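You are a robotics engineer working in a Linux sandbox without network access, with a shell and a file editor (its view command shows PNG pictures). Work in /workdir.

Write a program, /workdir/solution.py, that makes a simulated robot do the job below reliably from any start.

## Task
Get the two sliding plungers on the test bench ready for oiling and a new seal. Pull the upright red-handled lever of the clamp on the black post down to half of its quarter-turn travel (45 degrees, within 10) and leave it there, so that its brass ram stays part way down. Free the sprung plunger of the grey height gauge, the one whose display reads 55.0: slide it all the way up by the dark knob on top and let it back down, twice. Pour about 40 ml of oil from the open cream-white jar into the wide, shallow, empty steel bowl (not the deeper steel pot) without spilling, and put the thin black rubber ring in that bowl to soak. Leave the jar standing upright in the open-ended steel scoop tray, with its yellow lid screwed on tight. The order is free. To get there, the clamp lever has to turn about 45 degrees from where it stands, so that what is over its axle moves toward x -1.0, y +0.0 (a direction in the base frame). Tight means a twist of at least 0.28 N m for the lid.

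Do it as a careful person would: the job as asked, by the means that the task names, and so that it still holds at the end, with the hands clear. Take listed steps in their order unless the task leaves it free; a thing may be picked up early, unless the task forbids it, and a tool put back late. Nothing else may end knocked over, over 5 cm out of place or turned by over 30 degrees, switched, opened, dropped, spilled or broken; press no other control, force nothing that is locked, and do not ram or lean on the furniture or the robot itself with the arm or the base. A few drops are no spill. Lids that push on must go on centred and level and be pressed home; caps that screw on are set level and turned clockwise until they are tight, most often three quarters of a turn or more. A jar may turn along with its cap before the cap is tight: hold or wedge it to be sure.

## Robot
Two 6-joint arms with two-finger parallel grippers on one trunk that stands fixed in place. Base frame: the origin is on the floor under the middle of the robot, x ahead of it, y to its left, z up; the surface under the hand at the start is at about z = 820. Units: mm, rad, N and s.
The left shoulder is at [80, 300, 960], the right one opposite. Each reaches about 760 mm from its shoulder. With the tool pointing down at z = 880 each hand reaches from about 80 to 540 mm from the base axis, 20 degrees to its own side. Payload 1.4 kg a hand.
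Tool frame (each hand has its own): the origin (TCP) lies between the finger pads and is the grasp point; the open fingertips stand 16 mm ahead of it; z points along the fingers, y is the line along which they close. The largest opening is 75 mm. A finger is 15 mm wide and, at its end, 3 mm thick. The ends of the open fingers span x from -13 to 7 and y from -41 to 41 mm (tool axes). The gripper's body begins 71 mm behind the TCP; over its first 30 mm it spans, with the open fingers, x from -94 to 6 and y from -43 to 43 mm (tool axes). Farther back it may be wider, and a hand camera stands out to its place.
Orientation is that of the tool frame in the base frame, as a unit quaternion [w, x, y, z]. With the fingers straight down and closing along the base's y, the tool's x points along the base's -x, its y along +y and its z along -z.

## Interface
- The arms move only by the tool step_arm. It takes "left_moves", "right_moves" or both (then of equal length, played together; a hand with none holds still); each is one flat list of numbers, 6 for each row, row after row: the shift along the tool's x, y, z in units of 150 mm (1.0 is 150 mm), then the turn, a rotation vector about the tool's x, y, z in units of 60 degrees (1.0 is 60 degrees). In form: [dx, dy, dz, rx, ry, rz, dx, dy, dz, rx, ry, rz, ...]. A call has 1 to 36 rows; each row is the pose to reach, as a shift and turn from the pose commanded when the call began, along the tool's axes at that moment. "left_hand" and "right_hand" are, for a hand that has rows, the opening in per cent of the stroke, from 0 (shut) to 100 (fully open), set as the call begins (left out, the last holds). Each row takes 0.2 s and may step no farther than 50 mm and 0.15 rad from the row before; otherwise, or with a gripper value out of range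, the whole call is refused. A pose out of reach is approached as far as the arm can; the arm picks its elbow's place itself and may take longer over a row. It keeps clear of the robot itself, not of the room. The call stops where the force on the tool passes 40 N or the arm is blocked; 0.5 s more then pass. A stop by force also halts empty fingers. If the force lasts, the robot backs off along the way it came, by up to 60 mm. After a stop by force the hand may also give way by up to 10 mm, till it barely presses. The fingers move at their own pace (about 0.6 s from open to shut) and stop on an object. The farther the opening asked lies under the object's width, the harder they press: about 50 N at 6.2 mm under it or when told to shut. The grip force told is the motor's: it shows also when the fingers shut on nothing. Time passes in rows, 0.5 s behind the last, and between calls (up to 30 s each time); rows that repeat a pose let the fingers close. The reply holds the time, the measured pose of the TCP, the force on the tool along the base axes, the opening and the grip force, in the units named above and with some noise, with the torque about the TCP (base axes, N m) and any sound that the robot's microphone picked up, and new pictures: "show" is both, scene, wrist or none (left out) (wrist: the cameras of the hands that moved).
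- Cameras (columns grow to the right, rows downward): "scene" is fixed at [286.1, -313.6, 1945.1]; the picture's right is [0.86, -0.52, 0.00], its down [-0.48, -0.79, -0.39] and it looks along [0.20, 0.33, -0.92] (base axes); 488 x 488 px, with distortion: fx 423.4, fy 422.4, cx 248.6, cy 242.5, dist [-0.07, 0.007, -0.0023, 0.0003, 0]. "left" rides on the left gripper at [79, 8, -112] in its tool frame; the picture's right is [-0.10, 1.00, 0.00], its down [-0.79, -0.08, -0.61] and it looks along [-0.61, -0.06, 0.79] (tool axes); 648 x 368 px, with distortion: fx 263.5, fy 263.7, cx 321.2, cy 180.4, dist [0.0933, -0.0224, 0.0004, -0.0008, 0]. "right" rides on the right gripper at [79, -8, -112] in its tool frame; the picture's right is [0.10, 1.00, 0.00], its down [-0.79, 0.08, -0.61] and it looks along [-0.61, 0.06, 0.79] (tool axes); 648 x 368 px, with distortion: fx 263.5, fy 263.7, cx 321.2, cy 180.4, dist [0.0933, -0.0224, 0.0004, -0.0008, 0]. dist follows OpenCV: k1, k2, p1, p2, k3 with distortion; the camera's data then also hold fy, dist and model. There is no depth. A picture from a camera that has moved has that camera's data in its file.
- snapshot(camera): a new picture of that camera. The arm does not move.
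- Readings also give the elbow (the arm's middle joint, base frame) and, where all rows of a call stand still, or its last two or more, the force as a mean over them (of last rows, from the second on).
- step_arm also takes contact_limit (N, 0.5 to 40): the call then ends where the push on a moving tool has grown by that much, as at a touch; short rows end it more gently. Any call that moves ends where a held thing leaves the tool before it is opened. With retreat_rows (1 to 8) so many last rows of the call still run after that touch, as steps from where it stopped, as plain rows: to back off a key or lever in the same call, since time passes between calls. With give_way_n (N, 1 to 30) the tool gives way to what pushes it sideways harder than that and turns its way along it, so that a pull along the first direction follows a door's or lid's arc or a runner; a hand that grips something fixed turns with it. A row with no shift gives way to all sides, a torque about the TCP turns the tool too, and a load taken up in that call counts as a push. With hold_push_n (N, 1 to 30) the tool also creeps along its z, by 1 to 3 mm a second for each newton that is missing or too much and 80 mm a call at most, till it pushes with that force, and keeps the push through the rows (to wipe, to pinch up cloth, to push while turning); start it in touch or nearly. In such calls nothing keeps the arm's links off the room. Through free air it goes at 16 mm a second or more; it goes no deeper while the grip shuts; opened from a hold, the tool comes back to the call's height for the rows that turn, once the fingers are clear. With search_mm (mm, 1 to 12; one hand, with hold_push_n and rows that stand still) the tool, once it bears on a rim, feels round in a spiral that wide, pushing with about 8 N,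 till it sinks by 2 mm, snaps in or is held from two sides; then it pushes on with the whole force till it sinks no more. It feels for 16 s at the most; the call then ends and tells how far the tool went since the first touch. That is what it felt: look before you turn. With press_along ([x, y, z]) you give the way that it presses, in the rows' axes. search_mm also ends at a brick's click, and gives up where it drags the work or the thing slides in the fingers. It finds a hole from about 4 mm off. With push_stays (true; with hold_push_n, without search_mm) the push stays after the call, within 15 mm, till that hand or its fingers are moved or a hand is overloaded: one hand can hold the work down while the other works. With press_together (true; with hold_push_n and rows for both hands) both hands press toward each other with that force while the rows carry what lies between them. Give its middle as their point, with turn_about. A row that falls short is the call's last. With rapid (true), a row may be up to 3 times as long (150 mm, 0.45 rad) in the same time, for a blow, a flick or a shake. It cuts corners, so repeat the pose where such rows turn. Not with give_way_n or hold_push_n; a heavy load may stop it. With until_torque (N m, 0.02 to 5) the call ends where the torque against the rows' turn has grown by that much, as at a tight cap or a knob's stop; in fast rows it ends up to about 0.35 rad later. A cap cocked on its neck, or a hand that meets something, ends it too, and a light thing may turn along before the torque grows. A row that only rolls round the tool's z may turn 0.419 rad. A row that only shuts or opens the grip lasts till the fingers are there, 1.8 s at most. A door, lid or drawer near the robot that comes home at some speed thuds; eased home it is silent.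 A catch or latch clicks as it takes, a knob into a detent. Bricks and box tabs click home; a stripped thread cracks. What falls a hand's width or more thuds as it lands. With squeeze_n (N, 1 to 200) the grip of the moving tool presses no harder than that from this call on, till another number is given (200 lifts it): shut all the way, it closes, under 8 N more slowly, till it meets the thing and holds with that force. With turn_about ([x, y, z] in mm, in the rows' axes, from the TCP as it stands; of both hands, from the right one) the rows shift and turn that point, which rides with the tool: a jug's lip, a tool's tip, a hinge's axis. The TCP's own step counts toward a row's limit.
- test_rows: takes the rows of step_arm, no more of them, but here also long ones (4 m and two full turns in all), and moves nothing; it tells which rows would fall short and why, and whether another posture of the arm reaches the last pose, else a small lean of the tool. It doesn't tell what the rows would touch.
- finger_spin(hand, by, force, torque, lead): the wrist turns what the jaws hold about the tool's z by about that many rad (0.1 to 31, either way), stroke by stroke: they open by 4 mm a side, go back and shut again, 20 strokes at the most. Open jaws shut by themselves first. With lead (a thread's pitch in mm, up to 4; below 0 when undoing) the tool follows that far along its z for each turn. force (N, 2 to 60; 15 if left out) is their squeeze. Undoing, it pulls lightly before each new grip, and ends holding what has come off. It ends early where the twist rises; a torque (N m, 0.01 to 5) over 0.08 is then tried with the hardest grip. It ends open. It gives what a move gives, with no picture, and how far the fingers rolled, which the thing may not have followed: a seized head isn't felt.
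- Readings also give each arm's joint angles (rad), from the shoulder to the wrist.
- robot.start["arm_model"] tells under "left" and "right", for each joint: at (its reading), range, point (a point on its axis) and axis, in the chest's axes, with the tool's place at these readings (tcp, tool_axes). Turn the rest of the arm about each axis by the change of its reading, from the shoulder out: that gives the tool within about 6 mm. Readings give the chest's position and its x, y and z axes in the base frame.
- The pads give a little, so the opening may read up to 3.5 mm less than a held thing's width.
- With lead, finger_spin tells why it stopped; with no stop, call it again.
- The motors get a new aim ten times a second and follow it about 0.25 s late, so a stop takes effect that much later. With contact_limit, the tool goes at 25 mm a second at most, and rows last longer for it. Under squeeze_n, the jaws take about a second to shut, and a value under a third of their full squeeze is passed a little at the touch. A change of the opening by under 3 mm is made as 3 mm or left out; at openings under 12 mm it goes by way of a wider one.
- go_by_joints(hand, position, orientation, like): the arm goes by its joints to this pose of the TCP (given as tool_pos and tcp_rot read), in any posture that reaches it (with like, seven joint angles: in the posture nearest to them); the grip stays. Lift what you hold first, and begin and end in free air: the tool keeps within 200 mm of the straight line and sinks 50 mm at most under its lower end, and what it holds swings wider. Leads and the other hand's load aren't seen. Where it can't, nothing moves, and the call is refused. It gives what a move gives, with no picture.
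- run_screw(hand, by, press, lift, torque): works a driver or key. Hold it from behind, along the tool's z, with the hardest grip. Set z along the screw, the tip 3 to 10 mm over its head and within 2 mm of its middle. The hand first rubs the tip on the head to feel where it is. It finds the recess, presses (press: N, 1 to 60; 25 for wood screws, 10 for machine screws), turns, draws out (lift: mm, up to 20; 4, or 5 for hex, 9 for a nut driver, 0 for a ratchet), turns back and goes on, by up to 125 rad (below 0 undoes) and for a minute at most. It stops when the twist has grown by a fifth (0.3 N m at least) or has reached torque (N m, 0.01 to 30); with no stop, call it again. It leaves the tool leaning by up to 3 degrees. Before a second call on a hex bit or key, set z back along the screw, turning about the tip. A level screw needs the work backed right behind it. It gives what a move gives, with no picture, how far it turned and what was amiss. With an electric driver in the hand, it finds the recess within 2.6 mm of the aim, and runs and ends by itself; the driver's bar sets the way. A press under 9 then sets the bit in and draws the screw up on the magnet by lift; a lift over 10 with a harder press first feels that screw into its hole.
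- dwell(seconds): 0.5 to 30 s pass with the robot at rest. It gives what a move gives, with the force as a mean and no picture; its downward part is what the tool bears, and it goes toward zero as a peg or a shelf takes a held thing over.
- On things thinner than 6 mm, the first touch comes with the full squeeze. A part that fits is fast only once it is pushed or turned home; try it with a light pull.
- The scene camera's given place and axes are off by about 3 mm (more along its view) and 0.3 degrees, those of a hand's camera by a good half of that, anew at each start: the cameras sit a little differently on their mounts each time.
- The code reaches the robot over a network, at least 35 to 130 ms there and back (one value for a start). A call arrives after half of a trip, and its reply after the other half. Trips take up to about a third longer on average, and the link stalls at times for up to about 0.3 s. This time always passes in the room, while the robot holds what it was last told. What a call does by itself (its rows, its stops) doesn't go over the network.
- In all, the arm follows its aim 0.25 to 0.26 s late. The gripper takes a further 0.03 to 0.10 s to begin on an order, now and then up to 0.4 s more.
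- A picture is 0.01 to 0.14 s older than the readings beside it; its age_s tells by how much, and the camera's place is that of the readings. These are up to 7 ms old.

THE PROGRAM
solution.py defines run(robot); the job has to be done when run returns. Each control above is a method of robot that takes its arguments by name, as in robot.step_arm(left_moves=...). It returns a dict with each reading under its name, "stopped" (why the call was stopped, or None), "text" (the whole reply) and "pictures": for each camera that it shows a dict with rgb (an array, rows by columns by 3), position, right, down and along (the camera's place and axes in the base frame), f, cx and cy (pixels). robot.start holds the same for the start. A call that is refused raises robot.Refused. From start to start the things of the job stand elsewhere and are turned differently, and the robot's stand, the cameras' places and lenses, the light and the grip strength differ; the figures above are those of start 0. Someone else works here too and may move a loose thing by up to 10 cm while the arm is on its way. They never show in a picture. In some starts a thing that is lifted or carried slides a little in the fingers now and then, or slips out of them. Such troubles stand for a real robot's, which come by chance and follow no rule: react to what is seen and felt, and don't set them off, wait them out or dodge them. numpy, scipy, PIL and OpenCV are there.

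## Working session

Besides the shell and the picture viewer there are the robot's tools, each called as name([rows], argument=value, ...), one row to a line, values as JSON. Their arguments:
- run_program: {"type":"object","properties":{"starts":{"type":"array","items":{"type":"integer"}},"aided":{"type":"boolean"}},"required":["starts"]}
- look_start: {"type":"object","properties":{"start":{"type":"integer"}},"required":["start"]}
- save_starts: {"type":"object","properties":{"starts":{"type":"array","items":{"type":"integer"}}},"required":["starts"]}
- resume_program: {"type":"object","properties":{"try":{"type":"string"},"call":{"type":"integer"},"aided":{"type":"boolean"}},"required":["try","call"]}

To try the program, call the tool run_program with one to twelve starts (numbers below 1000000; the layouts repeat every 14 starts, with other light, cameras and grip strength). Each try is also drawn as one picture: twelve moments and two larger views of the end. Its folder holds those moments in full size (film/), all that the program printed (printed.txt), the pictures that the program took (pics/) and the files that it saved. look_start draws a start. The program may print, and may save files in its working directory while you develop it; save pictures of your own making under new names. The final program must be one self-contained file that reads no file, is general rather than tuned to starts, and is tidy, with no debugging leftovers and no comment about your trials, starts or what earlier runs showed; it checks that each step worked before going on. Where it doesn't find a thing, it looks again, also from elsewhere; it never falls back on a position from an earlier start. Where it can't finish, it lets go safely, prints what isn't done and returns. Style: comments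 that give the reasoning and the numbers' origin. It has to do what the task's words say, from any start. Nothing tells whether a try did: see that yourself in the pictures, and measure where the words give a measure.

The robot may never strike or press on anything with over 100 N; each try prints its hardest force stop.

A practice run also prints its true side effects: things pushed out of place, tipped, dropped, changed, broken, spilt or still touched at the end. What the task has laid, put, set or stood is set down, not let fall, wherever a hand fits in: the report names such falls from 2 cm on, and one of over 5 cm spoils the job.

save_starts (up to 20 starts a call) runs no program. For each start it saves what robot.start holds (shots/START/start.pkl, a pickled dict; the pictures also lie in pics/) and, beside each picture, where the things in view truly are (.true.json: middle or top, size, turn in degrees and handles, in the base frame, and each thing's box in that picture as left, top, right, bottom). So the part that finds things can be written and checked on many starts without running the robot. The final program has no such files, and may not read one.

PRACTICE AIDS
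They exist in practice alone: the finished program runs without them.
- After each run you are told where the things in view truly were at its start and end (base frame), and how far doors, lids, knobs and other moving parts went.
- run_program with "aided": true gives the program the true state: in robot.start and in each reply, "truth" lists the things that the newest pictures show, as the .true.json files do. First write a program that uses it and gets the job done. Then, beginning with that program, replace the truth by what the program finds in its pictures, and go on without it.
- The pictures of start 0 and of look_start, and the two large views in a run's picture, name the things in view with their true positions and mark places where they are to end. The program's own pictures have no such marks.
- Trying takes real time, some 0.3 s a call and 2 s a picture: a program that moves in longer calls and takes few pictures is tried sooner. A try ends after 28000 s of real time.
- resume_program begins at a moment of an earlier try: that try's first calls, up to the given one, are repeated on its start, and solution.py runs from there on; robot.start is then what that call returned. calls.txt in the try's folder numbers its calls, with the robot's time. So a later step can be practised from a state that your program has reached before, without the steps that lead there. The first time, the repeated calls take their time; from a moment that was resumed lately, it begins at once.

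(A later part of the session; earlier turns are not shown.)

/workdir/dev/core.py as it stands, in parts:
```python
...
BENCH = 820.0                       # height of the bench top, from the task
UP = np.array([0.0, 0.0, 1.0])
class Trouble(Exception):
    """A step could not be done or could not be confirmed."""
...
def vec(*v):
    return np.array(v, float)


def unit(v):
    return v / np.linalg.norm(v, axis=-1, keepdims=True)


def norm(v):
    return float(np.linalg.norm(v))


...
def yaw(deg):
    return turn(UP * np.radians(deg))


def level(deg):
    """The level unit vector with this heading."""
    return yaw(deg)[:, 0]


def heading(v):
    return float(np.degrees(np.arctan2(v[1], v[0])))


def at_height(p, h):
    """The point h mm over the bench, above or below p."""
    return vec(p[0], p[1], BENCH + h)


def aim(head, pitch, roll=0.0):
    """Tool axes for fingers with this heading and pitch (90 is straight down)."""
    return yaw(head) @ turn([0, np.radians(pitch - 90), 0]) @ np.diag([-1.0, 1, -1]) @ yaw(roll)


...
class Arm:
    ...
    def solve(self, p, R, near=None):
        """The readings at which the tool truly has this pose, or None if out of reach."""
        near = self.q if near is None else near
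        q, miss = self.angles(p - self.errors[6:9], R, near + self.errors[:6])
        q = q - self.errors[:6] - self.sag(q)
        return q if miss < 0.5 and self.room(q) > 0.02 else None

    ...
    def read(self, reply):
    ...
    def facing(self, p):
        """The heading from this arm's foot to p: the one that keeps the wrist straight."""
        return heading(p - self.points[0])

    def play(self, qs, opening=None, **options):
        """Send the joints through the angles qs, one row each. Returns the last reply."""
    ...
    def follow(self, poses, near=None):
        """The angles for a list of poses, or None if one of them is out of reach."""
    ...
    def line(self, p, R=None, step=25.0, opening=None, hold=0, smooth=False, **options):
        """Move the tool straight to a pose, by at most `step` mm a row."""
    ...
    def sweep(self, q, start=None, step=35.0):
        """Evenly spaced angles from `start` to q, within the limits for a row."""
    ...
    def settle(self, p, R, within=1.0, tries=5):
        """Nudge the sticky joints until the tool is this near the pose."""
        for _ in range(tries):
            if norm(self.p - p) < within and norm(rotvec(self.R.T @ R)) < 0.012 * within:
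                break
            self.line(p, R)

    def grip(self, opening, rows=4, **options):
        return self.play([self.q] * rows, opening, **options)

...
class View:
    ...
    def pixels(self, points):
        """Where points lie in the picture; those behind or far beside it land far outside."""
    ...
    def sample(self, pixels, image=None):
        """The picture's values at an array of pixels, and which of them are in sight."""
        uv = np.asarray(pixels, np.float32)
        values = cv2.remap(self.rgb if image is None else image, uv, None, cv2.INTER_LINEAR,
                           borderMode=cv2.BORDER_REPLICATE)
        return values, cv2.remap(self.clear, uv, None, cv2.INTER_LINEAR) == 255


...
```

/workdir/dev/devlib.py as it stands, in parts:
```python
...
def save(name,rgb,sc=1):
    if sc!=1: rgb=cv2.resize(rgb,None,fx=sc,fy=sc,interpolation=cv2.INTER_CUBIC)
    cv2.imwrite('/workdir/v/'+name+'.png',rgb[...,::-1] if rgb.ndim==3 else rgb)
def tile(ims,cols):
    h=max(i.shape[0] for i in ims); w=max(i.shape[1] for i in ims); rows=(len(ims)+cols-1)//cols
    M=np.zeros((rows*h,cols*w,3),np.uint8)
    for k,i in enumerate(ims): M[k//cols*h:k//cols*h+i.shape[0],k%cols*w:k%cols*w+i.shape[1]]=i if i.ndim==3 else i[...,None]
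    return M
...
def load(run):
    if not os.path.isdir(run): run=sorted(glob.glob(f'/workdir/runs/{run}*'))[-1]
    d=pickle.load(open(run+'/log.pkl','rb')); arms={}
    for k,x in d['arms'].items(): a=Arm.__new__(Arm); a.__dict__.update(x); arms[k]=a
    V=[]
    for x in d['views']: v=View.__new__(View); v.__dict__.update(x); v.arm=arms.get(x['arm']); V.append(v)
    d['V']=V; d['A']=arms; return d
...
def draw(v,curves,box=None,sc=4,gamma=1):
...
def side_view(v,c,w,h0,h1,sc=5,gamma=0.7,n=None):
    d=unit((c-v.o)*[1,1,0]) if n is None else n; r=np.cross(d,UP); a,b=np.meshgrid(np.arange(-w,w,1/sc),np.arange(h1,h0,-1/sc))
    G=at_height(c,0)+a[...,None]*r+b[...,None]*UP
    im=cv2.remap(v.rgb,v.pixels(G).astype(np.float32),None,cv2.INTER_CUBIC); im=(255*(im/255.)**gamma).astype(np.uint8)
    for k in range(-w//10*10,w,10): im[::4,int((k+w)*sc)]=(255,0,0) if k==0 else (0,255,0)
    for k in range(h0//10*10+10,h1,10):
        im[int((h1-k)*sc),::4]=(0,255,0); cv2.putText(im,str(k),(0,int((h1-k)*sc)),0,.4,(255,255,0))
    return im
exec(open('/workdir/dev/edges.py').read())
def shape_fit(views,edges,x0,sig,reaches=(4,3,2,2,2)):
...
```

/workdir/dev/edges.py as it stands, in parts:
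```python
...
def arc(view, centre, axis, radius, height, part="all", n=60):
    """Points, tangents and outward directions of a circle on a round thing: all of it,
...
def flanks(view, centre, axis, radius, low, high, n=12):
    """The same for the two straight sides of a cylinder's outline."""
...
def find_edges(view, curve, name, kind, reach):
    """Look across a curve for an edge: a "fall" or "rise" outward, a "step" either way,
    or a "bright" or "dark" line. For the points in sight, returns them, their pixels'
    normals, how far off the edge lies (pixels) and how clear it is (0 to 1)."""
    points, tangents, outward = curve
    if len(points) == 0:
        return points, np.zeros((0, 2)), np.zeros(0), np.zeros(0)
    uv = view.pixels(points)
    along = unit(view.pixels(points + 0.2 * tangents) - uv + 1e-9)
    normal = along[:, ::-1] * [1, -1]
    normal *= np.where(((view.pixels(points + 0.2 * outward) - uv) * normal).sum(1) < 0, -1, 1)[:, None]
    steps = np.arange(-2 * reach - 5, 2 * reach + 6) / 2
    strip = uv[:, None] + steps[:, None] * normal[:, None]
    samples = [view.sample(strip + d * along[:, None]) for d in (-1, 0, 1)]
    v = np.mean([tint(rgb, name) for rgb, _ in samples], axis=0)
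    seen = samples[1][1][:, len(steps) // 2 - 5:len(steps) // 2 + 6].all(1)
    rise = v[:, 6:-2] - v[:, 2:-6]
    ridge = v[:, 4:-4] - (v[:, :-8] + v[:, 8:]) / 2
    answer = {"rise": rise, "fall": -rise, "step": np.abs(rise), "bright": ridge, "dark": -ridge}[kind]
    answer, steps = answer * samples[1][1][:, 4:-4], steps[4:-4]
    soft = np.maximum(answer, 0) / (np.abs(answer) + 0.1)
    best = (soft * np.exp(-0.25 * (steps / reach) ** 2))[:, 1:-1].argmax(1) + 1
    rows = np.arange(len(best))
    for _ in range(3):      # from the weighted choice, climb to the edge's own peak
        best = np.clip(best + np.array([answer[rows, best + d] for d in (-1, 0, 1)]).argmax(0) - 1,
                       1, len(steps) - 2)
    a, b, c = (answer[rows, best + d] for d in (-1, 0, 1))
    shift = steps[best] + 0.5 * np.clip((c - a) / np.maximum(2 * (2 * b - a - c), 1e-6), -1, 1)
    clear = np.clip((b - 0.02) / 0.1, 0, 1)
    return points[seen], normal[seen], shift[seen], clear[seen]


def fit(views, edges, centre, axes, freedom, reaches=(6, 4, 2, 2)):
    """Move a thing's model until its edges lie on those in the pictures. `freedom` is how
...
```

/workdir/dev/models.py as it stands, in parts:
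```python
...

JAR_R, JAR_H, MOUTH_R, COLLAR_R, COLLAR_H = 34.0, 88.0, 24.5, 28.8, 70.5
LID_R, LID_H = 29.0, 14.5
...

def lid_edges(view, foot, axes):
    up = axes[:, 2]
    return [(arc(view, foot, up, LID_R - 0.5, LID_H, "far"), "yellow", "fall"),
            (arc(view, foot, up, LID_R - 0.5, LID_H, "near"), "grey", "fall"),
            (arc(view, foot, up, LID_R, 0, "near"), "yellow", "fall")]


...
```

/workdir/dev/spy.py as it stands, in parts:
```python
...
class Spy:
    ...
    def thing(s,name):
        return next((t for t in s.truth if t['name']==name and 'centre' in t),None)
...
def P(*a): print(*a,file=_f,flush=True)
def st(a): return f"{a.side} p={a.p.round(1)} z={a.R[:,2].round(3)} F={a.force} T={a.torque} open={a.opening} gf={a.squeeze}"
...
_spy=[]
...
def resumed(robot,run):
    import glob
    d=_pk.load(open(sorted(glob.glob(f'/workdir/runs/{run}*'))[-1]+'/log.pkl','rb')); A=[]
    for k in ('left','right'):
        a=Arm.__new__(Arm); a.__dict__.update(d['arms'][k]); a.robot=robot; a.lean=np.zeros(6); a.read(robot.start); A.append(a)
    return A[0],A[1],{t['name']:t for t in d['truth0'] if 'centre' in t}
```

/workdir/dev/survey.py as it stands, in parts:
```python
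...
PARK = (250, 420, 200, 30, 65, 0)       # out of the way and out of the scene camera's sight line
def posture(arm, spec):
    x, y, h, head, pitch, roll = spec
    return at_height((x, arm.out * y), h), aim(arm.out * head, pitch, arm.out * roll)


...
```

View /workdir/v/a.png

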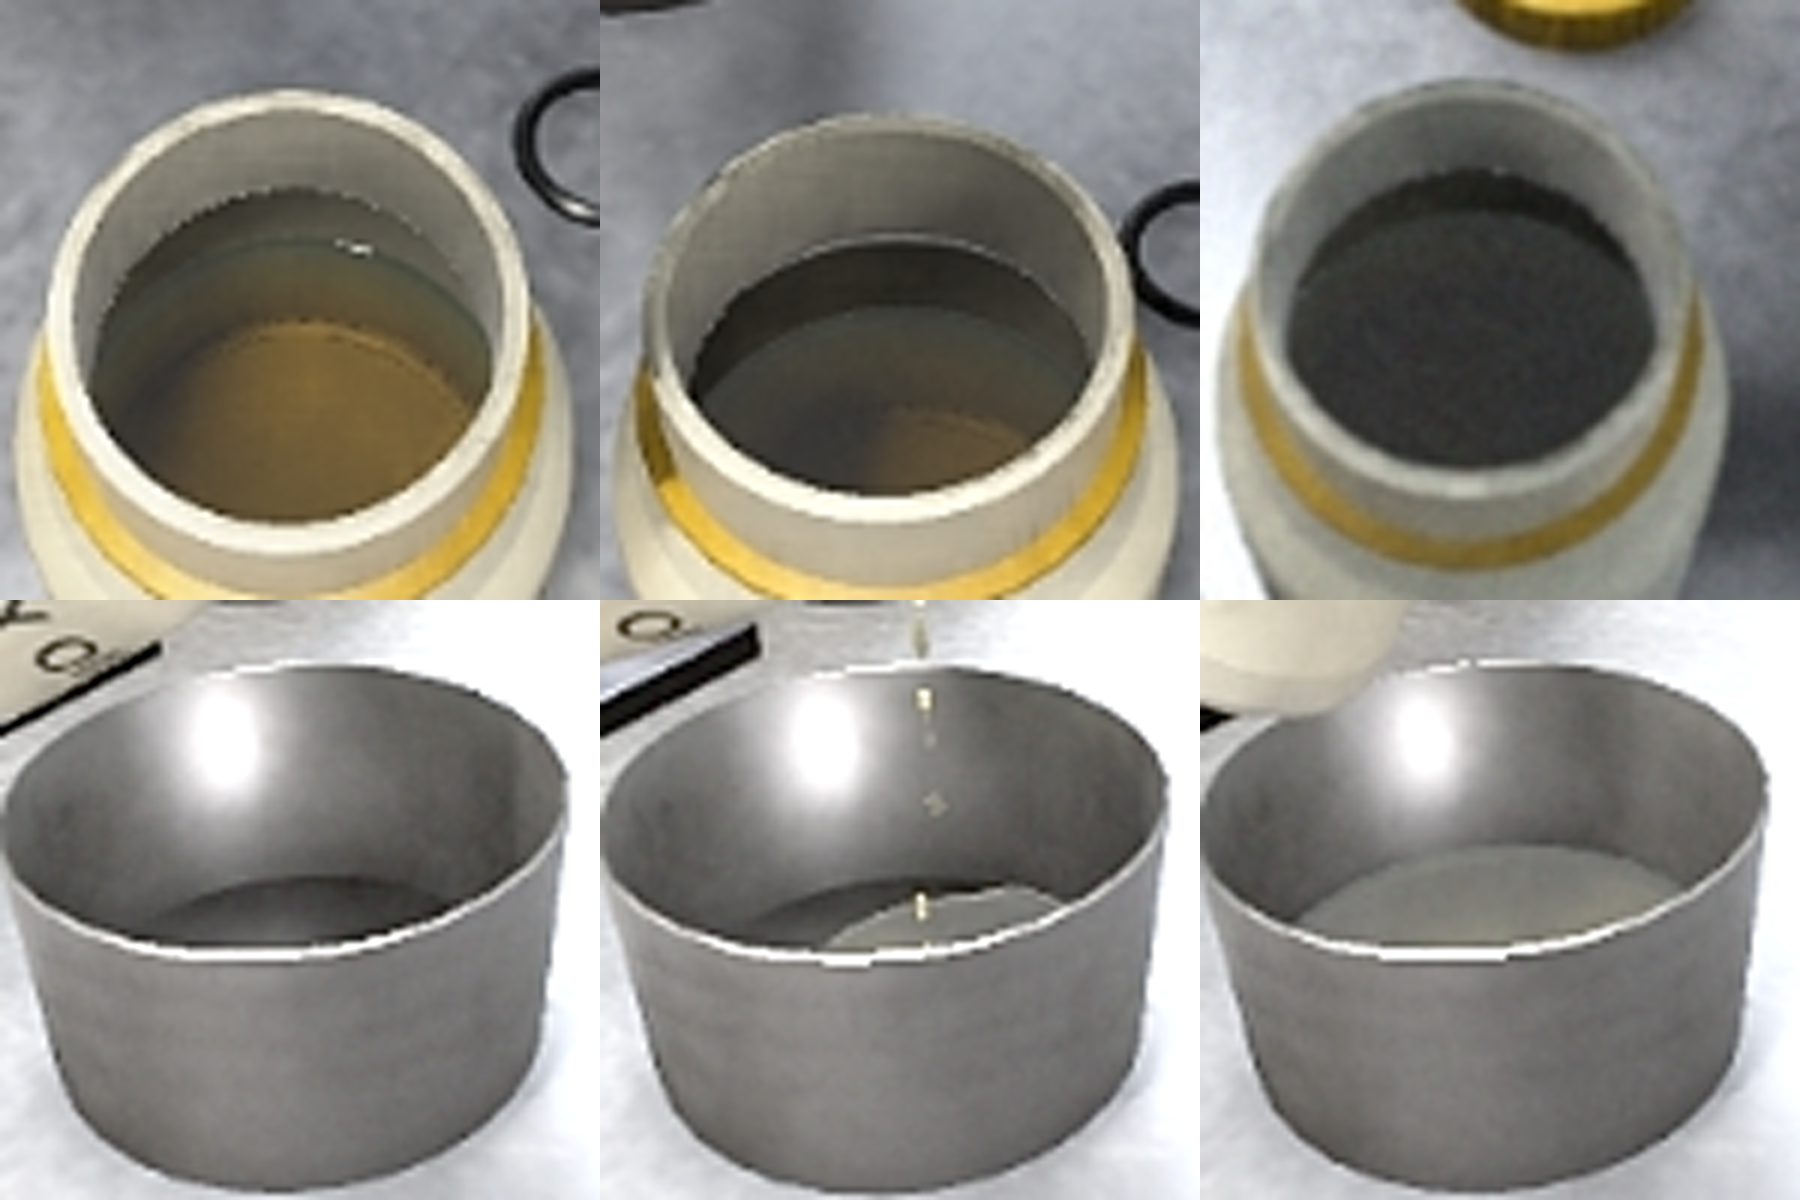

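```bash
cd /workdir/dev; cat >> devlib.py <<'E'
def plot(x,ys,lo=None,hi=None,w=560,h=300,title='',xt=5,cols=None):
    im=np.full((h,w,3),255,np.uint8); ys=[np.asarray(y,float) for y in ys]
    lo=min(np.nanmin(y) for y in ys) if lo is None else lo; hi=max(np.nanmax(y) for y in ys) if hi is None else hi
    X=lambda a:(np.asarray(a)-x[0])/(x[-1]-x[0])*(w-1); Y=lambda a:(h-15)*(1-(a-lo)/(hi-lo+1e-9))
    for t in np.arange(np.ceil(x[0]/xt)*xt,x[-1],xt): cv2.line(im,(int(X(t)),0),(int(X(t)),h),(220,220,220)); cv2.putText(im,'%g'%t,(int(X(t))-6,h-3),0,.35,(0,0,0))
    C=cols or [(255,0,0),(0,160,0),(0,0,255),(255,0,255),(0,180,180),(200,150,0),(0,0,0),(128,128,128)]
    for k,y in enumerate(ys):
        ok=np.isfinite(y); cv2.polylines(im,[(np.c_[X(x),np.clip(Y(np.nan_to_num(y)),-50,h+50)][ok]*16).astype(np.int32)],False,C[k%len(C)],1,cv2.LINE_AA,4)
    cv2.putText(im,f'{title} [{lo:.3g},{hi:.3g}]',(3,12),0,.45,(0,0,0)); cv2.rectangle(im,(0,0),(w-1,h-1),(0,0,0)); return im
E
cat > t14.py <<'E'
from devlib import *
exec(open('models.py').read())
d=load('008'); V=d['V']; ims=[]
def prof(v,foot,r,hs,span=30,rim=(23,88)):
    hd=heading(foot-v.o); a=np.radians(hd+np.linspace(-span,span,25)); r=np.broadcast_to(r,hs.shape)
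    G=foot+np.stack([r[:,None]*np.cos(a),r[:,None]*np.sin(a),hs[:,None]+0*a],-1)
    rgb,_=v.sample(v.pixels(G)); return rgb.astype(float).mean(1)
hs=np.arange(0,70,.25)
for k,i in enumerate((6,7,8,9)):
    v=V[i]
    def E(view,foot,axes): return [(arc(view,foot,UP,MOUTH_R,JAR_H),'grey','bright'),(arc(view,foot,UP,27.5,COLLAR_H,'near'),'yellow','bright')]
    j,_,sh,n=fit([v],E,vec(312,-3,820),np.eye(3),vec(8,8,3,.01,.01,.01)); print(i,j,sh,'off',np.degrees(np.arccos(unit(v.o-j-88*UP)[2])),norm(v.o-j-88*UP))
    ims.append(plot(hs,prof(v,j,31.5,hs).T,20,130,title=str(i)))
hs=np.arange(-8,25,.25); ys=[]
for i in (21,23,25,27,29,31,32):
    v=V[i]; b,_,sh,n=fit([v],bowl_edges,vec(464,-120,820),np.eye(3),vec(8,8,3,.01,.01,.01)); print(i,b,sh)
    ys.append(prof(v,b,52.5,hs,12).mean(1))
ims.append(plot(hs,ys,xt=2)); save('a',tile(ims,3))
E
python3 t14.py
```

```text
6 [311.52  -2.85 819.24] 0.7951807379722595 off 25.24187420067339 180.04504044917158
7 [310.67  -1.98 822.02] 0.7514806389808655 off 35.44542955261635 167.38911308537794
8 [313.43  -2.   820.33] 0.21584099531173706 off 24.4942770704397 192.74335007108476
9 [312.32  -0.71 823.96] 0.4440182149410248 off 31.079622603215267 156.15121852738045
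21 [ 467.72 -123.66  819.54] 0.9032450914382935
23 [ 467.87 -123.76  819.27] 0.8570320010185242
25 [ 467.54 -123.48  819.38] 0.8735632300376892
27 [ 466.69 -122.6   819.59] 0.8850574493408203
29 [ 466.54 -122.4   819.42] 0.9133881330490112
31 [ 466.66 -122.47  819.4 ] 0.9080459475517273
32 [ 466.52 -122.46  819.57] 0.9080459475517273
```

View /workdir/v/a.png

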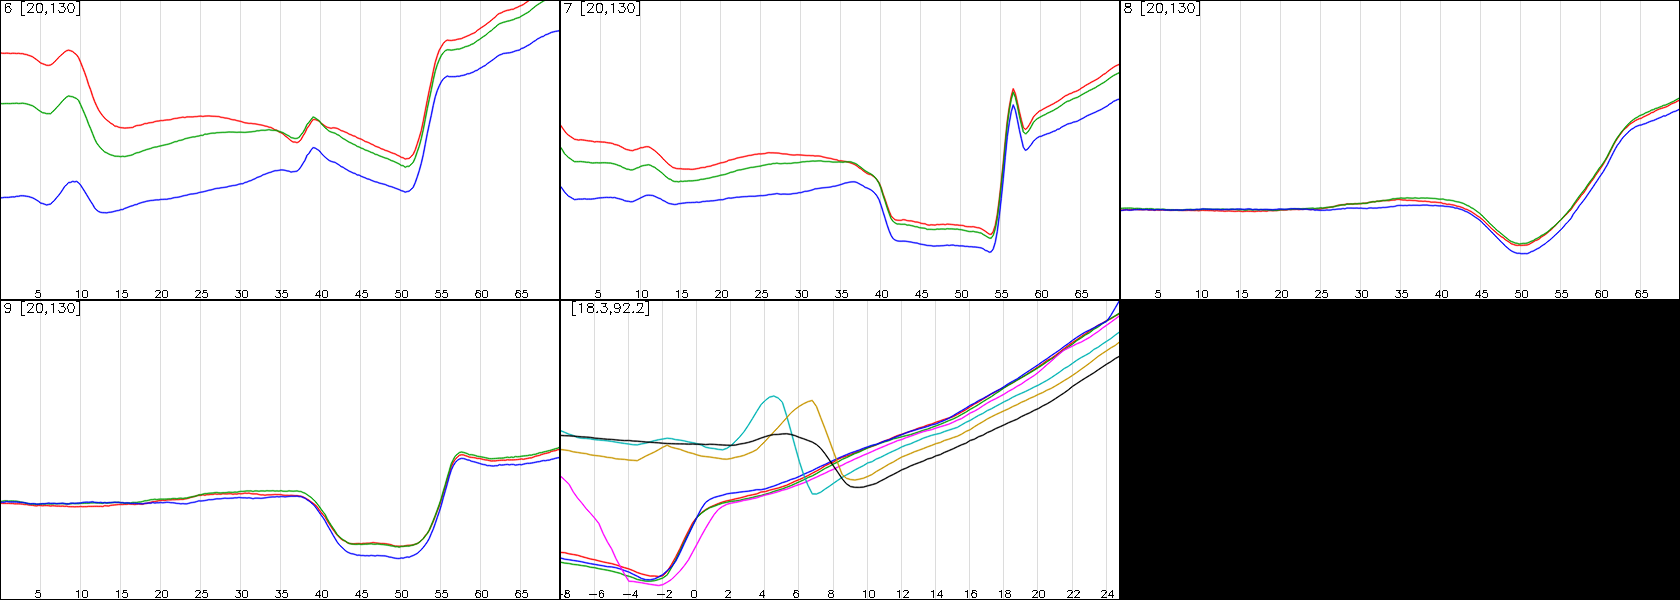

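```bash
cd /workdir/dev; cat > t15.py <<'E'
from devlib import *
exec(open('models.py').read())
d=load('008'); V=d['V']
ims=[side_view(V[2],vec(521,52,820),42,-4,96,sc=7),side_view(V[1],vec(520.2,51.6,820),42,-4,96,sc=7),side_view(V[5],vec(313,-3,820),42,-4,96,sc=7)]
save('a',tile(ims,3))
idx=[0,1,2,5,6,7,8,9,10]; W=[V[i] for i in idx]
c0=[vec(521.5,52.5,820),vec(520.2,51.6,820),vec(520.5,52,820),vec(313,-3,820),vec(311.5,-2.9,820),vec(311.4,-2.6,820),vec(313,0,821),vec(312.4,0,822),vec(313,0,823)]
def E(v,x):
    k=[w is v for w in W].index(True); f=c0[k]+x[8+3*k:11+3*k]; ro,ri,hn,rc,hc,rb,rf,_=x[:8]
    steep=unit(v.o-f-88*UP)[2]>0.62
    out=[(arc(v,f,UP,ro,88,'far'),'grey','step'),(arc(v,f,UP,ri,88,'near'),'grey','rise'),(arc(v,f,UP,rc,hc,'near'),'yellow','bright'),(flanks(v,f,UP,34,10,46),'grey','step'),(flanks(v,f,UP,ro,75,87,4),'grey','step')]
    if steep: out.append((arc(v,f,UP,ri,hn,'far'),'grey','rise'))
    return out
x,sh=shape_fit(W,E,np.r_[26,23.3,68,27.5,70.5,34,30,0,np.zeros(27)],np.r_[[1]*8,[2]*27]); print(x[:8],sh); print(x[8:].reshape(-1,3))
save('b',tile([cv2.resize(draw(v,[e[0][0] for e in E(v,x) if len(e[0][0])],sc=4)[::-1,::-1],(400,500)) for v in W],5))
E
python3 t15.py
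```

```text
[26.   23.37 68.58 27.85 72.89 34.   30.    0.  ] 0.8018282651901245
[[ 0.04  0.01 -0.32]
 [ 0.41 -0.14 -0.42]
 [ 0.21  1.67 -2.15]
 [-0.83  0.85  0.53]
 [-0.1   0.77  0.09]
 [-0.14  0.74  0.88]
 [-1.03  2.17  0.53]
 [-0.54  1.54 -0.88]
 [-0.66  0.36 -2.31]]
```

View /workdir/v/a.png

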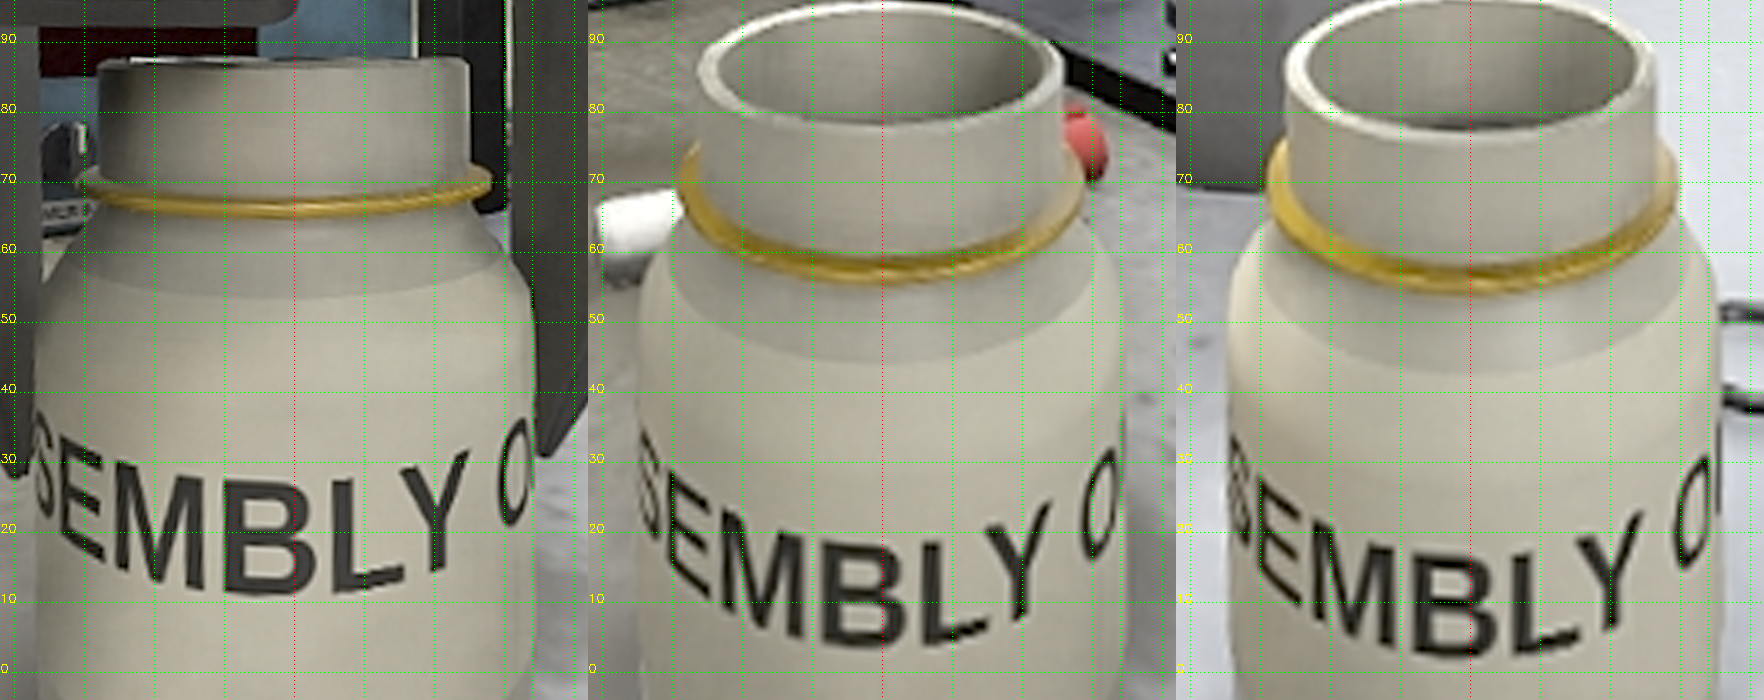

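View /workdir/v/b.png

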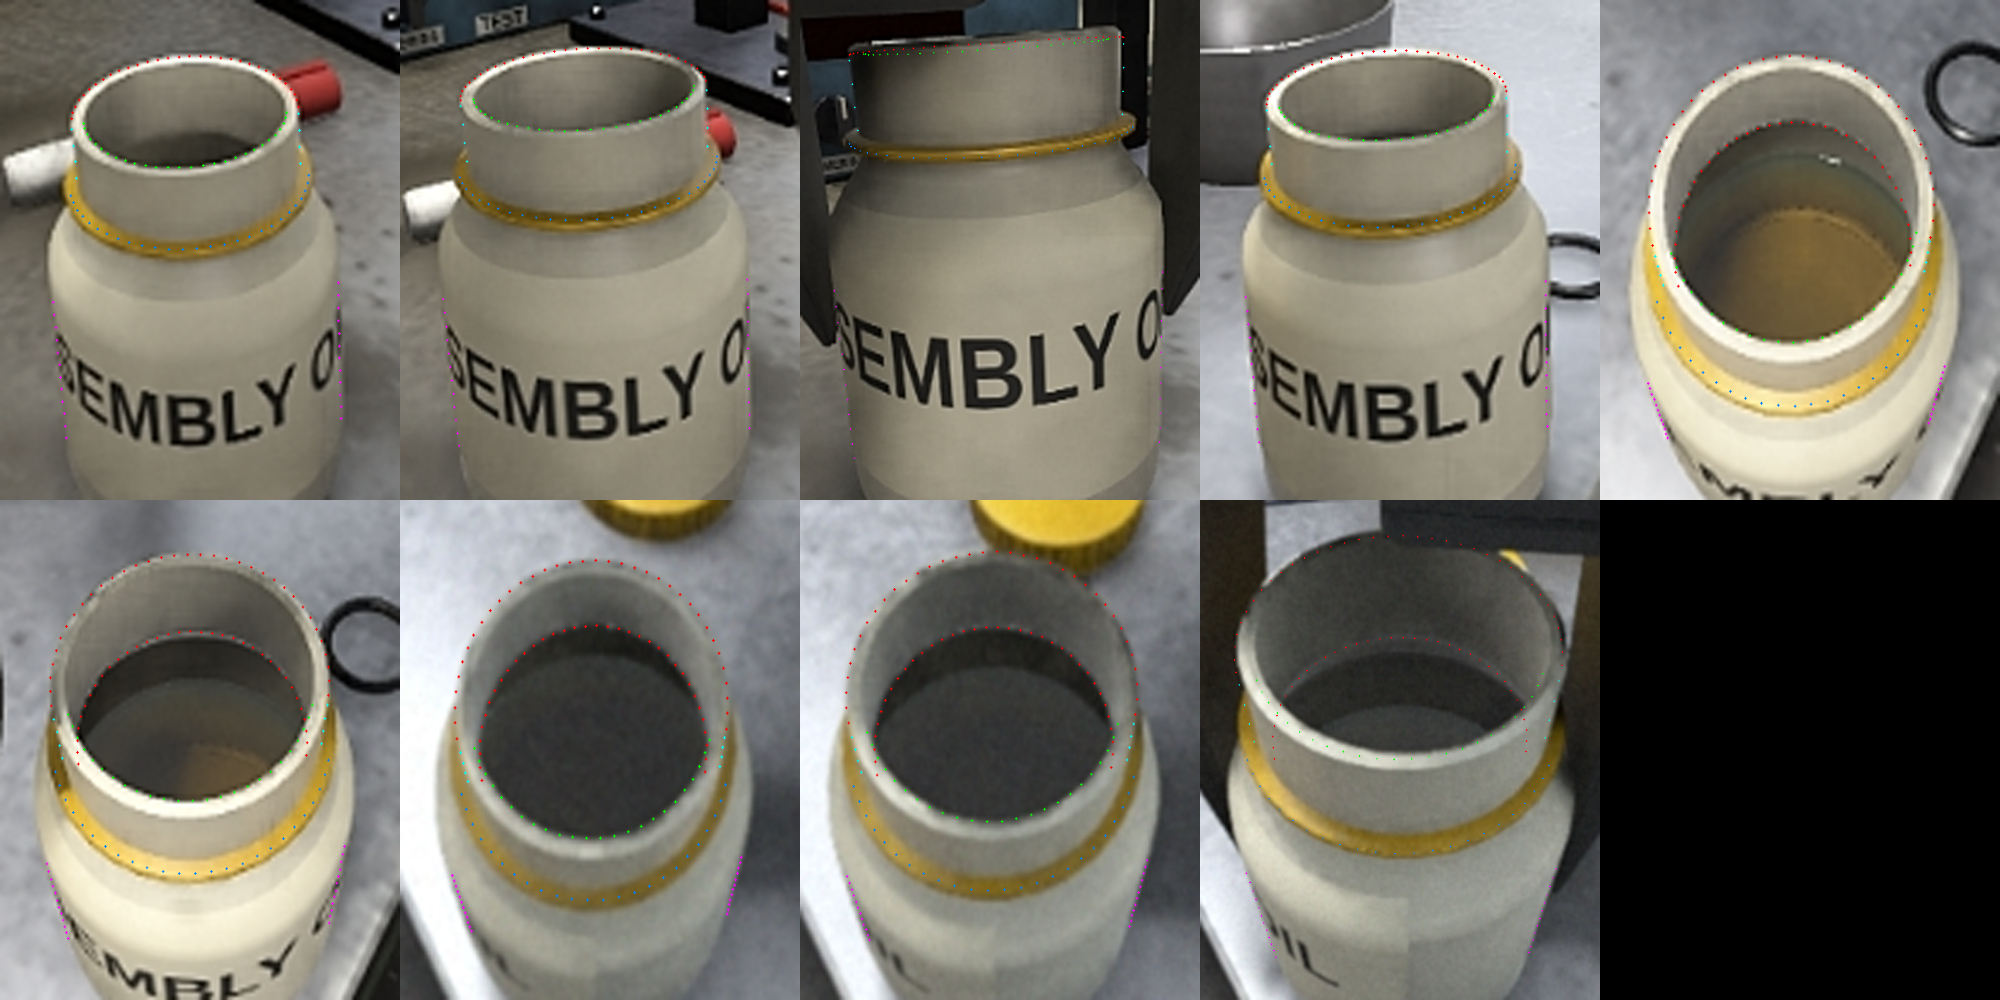

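```bash
cd /workdir/dev; python3 - <<'E'
s=open('edges.py').read()
s=s.replace('''    or a "bright" or "dark" line. For the points in sight, returns them, their pixels'
    normals, how far off the edge lies (pixels) and how clear it is (0 to 1)."""''','''    or a "bright" or "dark" line. For the points in sight, returns them, their pixels'
    normals, how far off the edge lies and how clear it is (0 to 1). Distances are in
    pixels, or in units of 0.7 mm where the camera is so near that a pixel is finer."""''')
s=s.replace('''    steps = np.arange(-2 * reach - 5, 2 * reach + 6) / 2
    strip = uv[:, None] + steps[:, None] * normal[:, None]
    samples = [view.sample(strip + d * along[:, None]) for d in (-1, 0, 1)]''','''    zoom = max(1.0, 0.7 * view.K[0, 0] / norm(points.mean(0) - view.o))
    steps = np.arange(-2 * reach - 5, 2 * reach + 6) / 2
    strip = uv[:, None] + zoom * steps[:, None] * normal[:, None]
    samples = [view.sample(strip + zoom * d * along[:, None]) for d in (-1, 0, 1)]''')
s=s.replace("return points[seen], normal[seen], shift[seen], clear[seen]","return points[seen], normal[seen] / zoom, shift[seen], clear[seen]")
open('edges.py','w').write(s)
E
cat > t15.py <<'E'
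from devlib import *
exec(open('models.py').read())
d=load('008'); V=d['V']
idx=[0,1,2,5,6,7,8,9,10]; W=[V[i] for i in idx]
c0=[vec(521.5,52.5,820),vec(520.2,51.6,820),vec(520.5,53,820),vec(313,-3,820),vec(311.5,-2.9,820),vec(311.4,-2.6,820),vec(312,2,821),vec(312,1.5,821),vec(312,1,821)]
def E(v,x):
    k=[w is v for w in W].index(True); f=c0[k]+x[8+3*k:11+3*k]; ro,ri,hn,rc,hc,hu,rf,_=x[:8]
    steep=unit(v.o-f-88*UP)[2]>0.62
    out=[(arc(v,f,UP,ro,88,'far'),'grey','step'),(arc(v,f,UP,ri,88,'near'),'grey','rise'),(arc(v,f,UP,rc,hc,'near'),'yellow','fall'),(arc(v,f,UP,ro,hu,'near'),'yellow','rise'),(flanks(v,f,UP,34,10,46),'grey','step'),(flanks(v,f,UP,ro,75,87,4),'grey','step')]
    if steep: out.append((arc(v,f,UP,ri,hn,'far'),'grey','rise'))
    if v is W[2]: out=out[2:]
    return out
x,sh=shape_fit(W,E,np.r_[26,23.3,68,28.8,70,72,30,0,np.zeros(27)],np.r_[[1]*8,[2]*27]); print(x[:8],sh); print(x[8:].reshape(-1,3))
E
python3 t15.py
```

```text
[25.87 23.38 68.18 28.55 71.01 72.9  30.    0.  ] 0.8692719340324402
[[-0.11  0.1  -0.12]
 [ 0.12 -0.01 -0.28]
 [ 0.25  0.76 -0.74]
 [-1.19  1.34  0.77]
 [-0.3   1.01  0.91]
 [-0.32  1.03  1.63]
 [-0.35 -0.22  1.69]
 [-0.37 -0.18  0.78]
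 [ 2.57  0.71 -2.15]]
```

```bash
cd /workdir/dev; python3 - <<'E'
s=open('models.py').read()
a=s.index('JAR_R, JAR_H'); b=s.index('def lid_edges')
s=s[:a]+'''JAR_R, JAR_H = 34.0, 88.0
NECK_R, MOUTH_R, NECK_LOW = 25.9, 23.4, 68.2      # outside, inside, and where the inside widens
COLLAR_R, COLLAR_H = 28.6, 71.0                    # the yellow ring under the neck
LID_R, LID_H = 29.0, 14.5
BOWL_R, BOWL_H = 60.0, 54.0
RING_R, RING_H = 13.9, 3.5


def jar_edges(view, foot, axes):
    up = axes[:, 2]
    sight = view.o - foot - JAR_H * up
    edges = [(flanks(view, foot, up, JAR_R, 10, 46), "grey", "step")]
    if norm(sight) > 1.1 * view.K[0, 0]:    # from afar the rim and the collar are mere lines
        return edges + [(arc(view, foot, up, (NECK_R + MOUTH_R) / 2, JAR_H), "grey", "bright"),
                        (arc(view, foot, up, COLLAR_R - 1, COLLAR_H + 0.7, "near"), "yellow", "bright")]
    edges += [(arc(view, foot, up, COLLAR_R, COLLAR_H, "near"), "yellow", "fall"),
              (arc(view, foot, up, NECK_R, COLLAR_H + 1.9, "near"), "yellow", "rise"),
              (flanks(view, foot, up, NECK_R, 75, 87, 4), "grey", "step")]
    if unit(sight) @ up > 0.2:
        edges += [(arc(view, foot, up, NECK_R, JAR_H, "far"), "grey", "step"),
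                  (arc(view, foot, up, MOUTH_R, JAR_H, "near"), "grey", "rise")]
    if unit(sight) @ up > 0.62:
        edges += [(arc(view, foot, up, MOUTH_R, NECK_LOW, "far"), "grey", "rise")]
    return edges


'''+s[b:]
open('models.py','w').write(s)
E
cat > ehelp.py <<'E'
FLAT=vec(8,8,.01,.01,.01,.01); FREE=vec(8,8,3,.01,.01,.01); HELD=vec(5,5,5,4,4,.01); I3=np.eye(3)
def go(a,p,Rr):
    q=a.solve(p,Rr)
    if q is None: P('NO REACH',p); raise Trouble('reach')
    a.play(a.sweep(q))
def look(a,tag): _spy[0].tag=tag; return a.look()
def tr(name):
    t=_spy[0].thing(name); return t and {k:v for k,v in t.items() if k not in('name','size')}
def see(a,target,head,pitch,off,dist,tag,roll=0):
    Rr=aim(head,pitch,roll); d=level(head)*np.sin(np.radians(off))-UP*np.cos(np.radians(off)); p=target-d*dist-Rr@a.eye
    if a.solve(p,Rr) is None: P('no',tag); return
    go(a,p,Rr); return look(a,tag)
E
cat > e6.py <<'E'
@spied
def run(robot):
    L,R,T=resumed(robot,'008') if 0 else resumed(robot,'006'); C=lambda n:at_height(T[n]['centre'],0)
    JAR='assembly oil jar'; bowl=C('weighing bowl')+[4,2,0]
    go(L,vec(330,200,1000),aim(-20,70)); go(L,*posture(L,PARK))
    W=vec(320,10,BENCH); R2=aim(R.facing(W),90)
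    R.line(W+120*UP,R2,step=20,smooth=True); R.line(W+55*UP,R2,step=10); r=R.line(W+34*UP,R2,step=2,contact_limit=5); P(r['stopped'],st(R))
    R.grip(75); R.line(R.p+UP*80,step=12); look(R,'set'); P(tr(JAR))
    for off,pitch in ((28,90),(35,85),(42,80)): see(R,W+88*UP,R.facing(W),pitch,off,170,f'in{off}')
    for off,pitch in ((35,80),(48,65),(58,55)): see(R,bowl+54*UP,R.facing(bowl),pitch,off,190,f'bowl{off}')
    go(R,*posture(R,PARK))
    go(L,vec(330,200,1000),aim(-20,70))
    for off,pitch in ((28,90),(35,85),(42,80)): v=see(L,W+88*UP,L.facing(W),pitch,off,170,f'in{off}') or v
    jar,_,sh,n=fit([v],jar_edges,W,I3,FLAT); P('jar',jar,sh,n)
    lid=C('lid')+[3,1,0]; Rr=aim(L.facing(lid)+0,90,0)
    for h in (110,60):
        p=lid+h*UP; L.line(p,Rr); L.settle(p,Rr); v=look(L,'lid'); lid,_,sh,n=fit([v],lid_edges,lid,I3,FLAT); P('lid',lid,sh,n)
    L.line(lid+28*UP,Rr,step=8); r=L.line(lid+8*UP,Rr,step=2,contact_limit=5); P(r['stopped'],st(L))
    L.line(L.p+2*UP,Rr); P(st(L)); L.grip(0); P(st(L)); look(L,'lidheld')
    L.line(L.p+110*UP,step=12); v=look(L,'lidup'); P(tr('lid'),st(L))
    c,ax,sh,n=fit([v],lid_edges,L.p-18*UP,I3,HELD); inh=L.R.T@(c-L.p); P('lid in hand',inh,L.R.T@ax[:,2],sh,n)
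    Rr=aim(L.facing(jar),90,0)
    for h in (110,96):
        p=jar+h*UP-Rr@inh; L.line(p,Rr,step=12); L.settle(p,Rr); v=look(L,'over'); j,_,sh,n=fit([v],jar_edges,jar,I3,FLAT); P('jar',j,sh,n,L.p-p); jar=j
    r=L.line(jar+66*UP-Rr@inh,Rr,step=1.5,contact_limit=5); P(r['stopped'],st(L),L.p+L.R@inh-jar); look(L,'on'); P(tr('lid'),tr(JAR))
    for k in range(3):
        p0,R0=L.p,L.R
        qs=L.follow([(p0,R0@yaw(a)) for a in np.linspace(0,30,7)[1:]])
        r=L.play(qs,hold_push_n=10); P(r['stopped'],st(L),L.p+L.R@inh-jar); look(L,'turn'); P(tr('lid'),tr(JAR))
    P(r['text'])
    L.play([L.q])
E
cat core.py edges.py models.py survey.py spy.py ehelp.py e6.py > ../solution.py; tail -3 ../runs/008_start7/calls.txt
```

```text
116 146.8 s snapshot
117 152.2 s step_arm
118 152.3 s snapshot
```

resume_program(try="008_start7", call=117, aided=true)

```text
start 7: the program crashed; ended at 166 s after 6 calls; force stops 0; side effects: spilled 55 ml or g; weigh bowl was pushed out of place; something was spilt; picture: runs/009_start7/film.png
truly, at the start (base frame, mm): clamp lever middle [688.0, -208.0, 1068.0], turned to 0.0 degrees (shut 0.0, open 90.0); gauge lifting knob middle [670.0, 110.0, 1030.0], slid to -0.0 (shut 0.0, open 40.0); rubber o-ring middle [304.0, -89.0, 822.0], turned 153.0 degrees; weigh bowl top [462.0, -121.0, 824.0], turned -54.0 degrees; assembly oil jar middle [519.0, 50.0, 864.0], turned -132.0 degrees; weighing bowl middle [462.0, -121.0, 848.0], turned -54.0 degrees; steel scoop tray top [395.0, 268.0, 822.0], turned 76.0 degrees; steel scoop tray middle [384.0, 246.0, 855.0], turned 76.0 degrees; lid middle [390.0, 80.0, 827.0], turned -180.0 degrees; dust cap middle [628.0, 386.0, 889.0], turned -180.0 degrees; capped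 sample valve middle [628.0, 386.0, 862.0], turned -180.0 degrees; water pot middle [650.0, -330.0, 865.0], turned 180.0 degrees; tally button middle [650.0, 242.0, 880.0], slid to -0.0 (shut 0.0, open 4.0); dust cap middle [628.0, 434.0, 889.0], turned -180.0 degrees; capped sample valve middle [628.0, 434.0, 862.0], turned -180.0 degrees; tally zero button middle [650.0, 215.0, 880.0], slid to -0.0 (shut 0.0, open 4.0)
truly, at the end (base frame, mm): clamp lever middle [688.0, -208.0, 1068.0], turned to 0.0 degrees (shut 0.0, open 90.0); gauge lifting knob middle [670.0, 110.0, 1030.0], slid to -0.0 (shut 0.0, open 40.0); weigh bowl top [518.0, -194.0, 824.0], turned -89.0 degrees; assembly oil jar middle [317.0, 4.0, 864.0], turned -146.0 degrees; weighing bowl middle [518.0, -194.0, 848.0], turned -89.0 degrees; steel scoop tray top [395.0, 268.0, 822.0], turned 76.0 degrees; lid middle [390.0, 80.0, 827.0], turned -180.0 degrees; steel scoop tray middle [384.0, 246.0, 855.0], turned 76.0 degrees; marker cap middle [623.0, -60.0, 830.0], turned -10.0 degrees; marker pen middle [632.0, -10.0, 829.0], turned -10.0 degrees; tally zero button middle [650.0, 215.0, 880.0], slid to -0.0 (shut 0.0, open 4.0); clamp ram middle [660.0, -180.0, 982.0], slid to 0.0 (shut 0.0, open 33.0); dust cap middle [628.0, 434.0, 889.0], turned -180.0 degrees; dust cap middle [628.0, 386.0, 889.0], turned -180.0 degrees; dust cap middle [628.0, 482.0, 889.0], turned -180.0 degrees; tally button middle [650.0, 242.0, 880.0], slid to -0.0 (shut 0.0, open 4.0)
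truly, parts that move: clamp lever turns from 0 (shut) to 90 (open) degrees: 0 at the start, 0 to 0 on the way, 0 at the end; gauge lifting knob slides from 0 (shut) to 40 (open) mm: -0 at the start, -0 to -0 on the way, -0 at the end; tally button slides from 0 (shut) to 4 (open) mm: -0 at the start, -0 to -0 on the way, -0 at the end; tally zero button slides from 0 (shut) to 4 (open) mm: -0 at the start, -0 to -0 on the way, -0 at the end; clamp ram slides from 0 (shut) to 33 (open) mm: 0 at the start, 0 to 0 on the way, 0 at the end; sprung seal head slides from 0 (shut) to 5 (open) mm: -0 at the start, -0 to -0 on the way, -0 at the end; tester power switch turns from 0 (shut) to 60 (open) degrees: 0 at the start, 0 to 0 on the way, 0 at the end; test button slides from 0 (shut) to 4 (open) mm: -0 at the start, -0 to -0 on the way, -0 at the end
Traceback (most recent call last):
  File "solution.py", line 626, in run
    try: main(r)
         ~~~~^^^
  File "solution.py", line 654, in run
    R.grip(75); R.line(R.p+UP*80,step=12); look(R,'set'); P(tr(JAR))
                ~~~~~~^^^^^^^^^^^^^^^^^^^
  File "solution.py", line 218, in line
    raise Trouble(f"the {self.side} hand cannot reach {np.round(p)}")
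<run_path>.Trouble: the right hand cannot reach [ 322.    9. 1000.]
```

View /workdir/runs/009_start7/film.png

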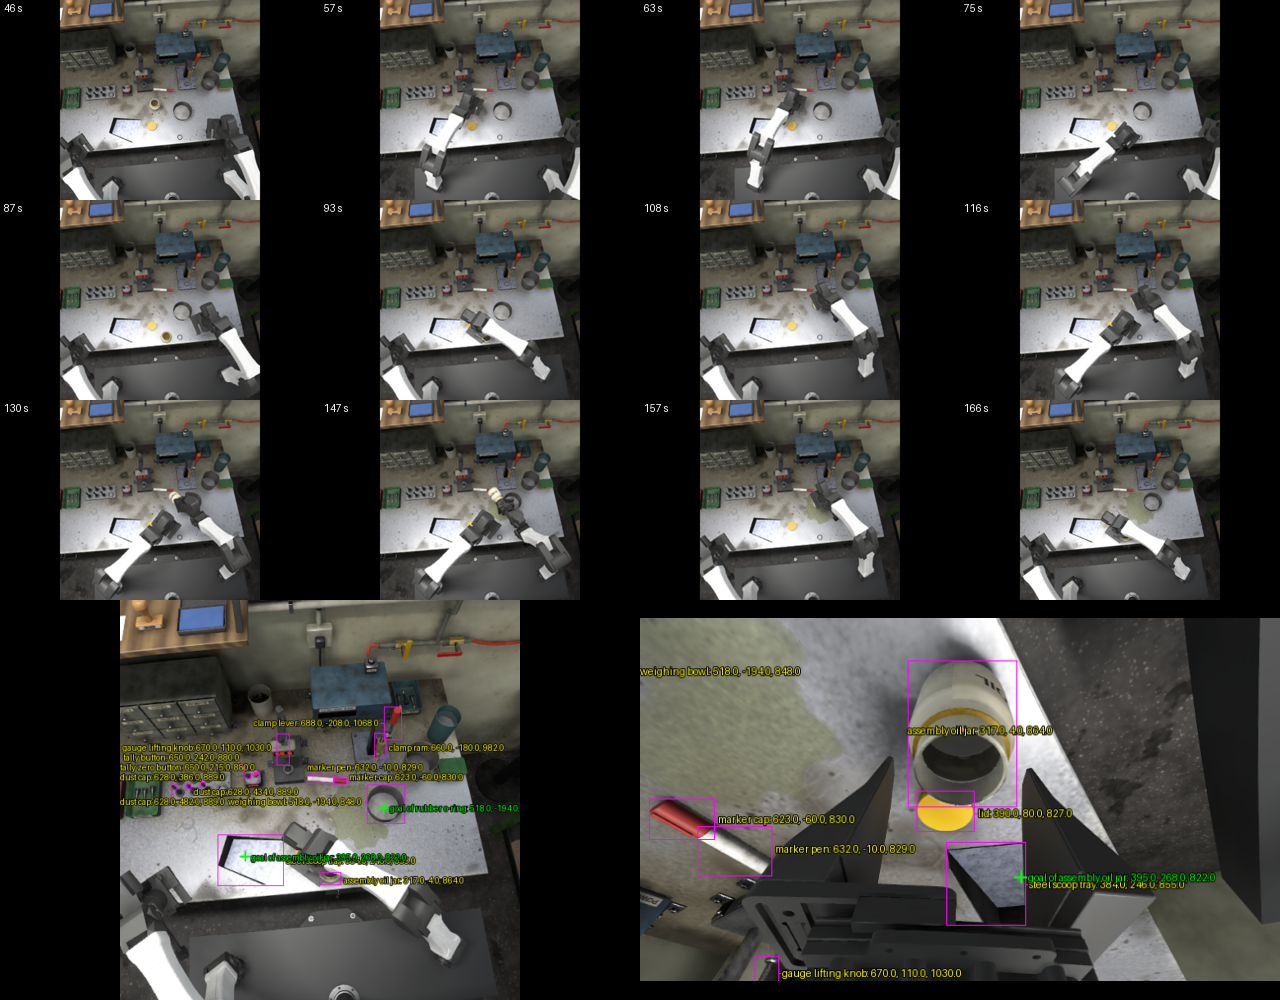

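```bash
cd /workdir/runs/009_start7; cat out.txt | cut -c1-400; tail -9 calls.txt; ls film
```

```text
stopped in row 5 (right hand): the force on the tool changed by as much as was asked; the commanded pose now lies on the row's line, as far along as the tool got right p=[320.2   7.1 920. ] z=[ 0.04  0.04 -1.  ] F=[ 0.6 -0.4  2.1] T=[-0.05  0.04 -0.01] open=49.4 gf=57.9
115 146.7 s snapshot
116 146.8 s snapshot
117 152.2 s step_arm
118 154.2 s step_arm
119 156.6 s step_arm
120 160.8 s step_arm
121 162.8 s step_arm
122 164.4 s step_arm
123 166.0 s step_arm
00_46s.png
01_57s.png
02_63s.png
03_75s.png
04_87s.png
05_93s.png
06_108s.png
07_116s.png
08_130s.png
09_147s.png
10_157s.png
11_166s.png
```

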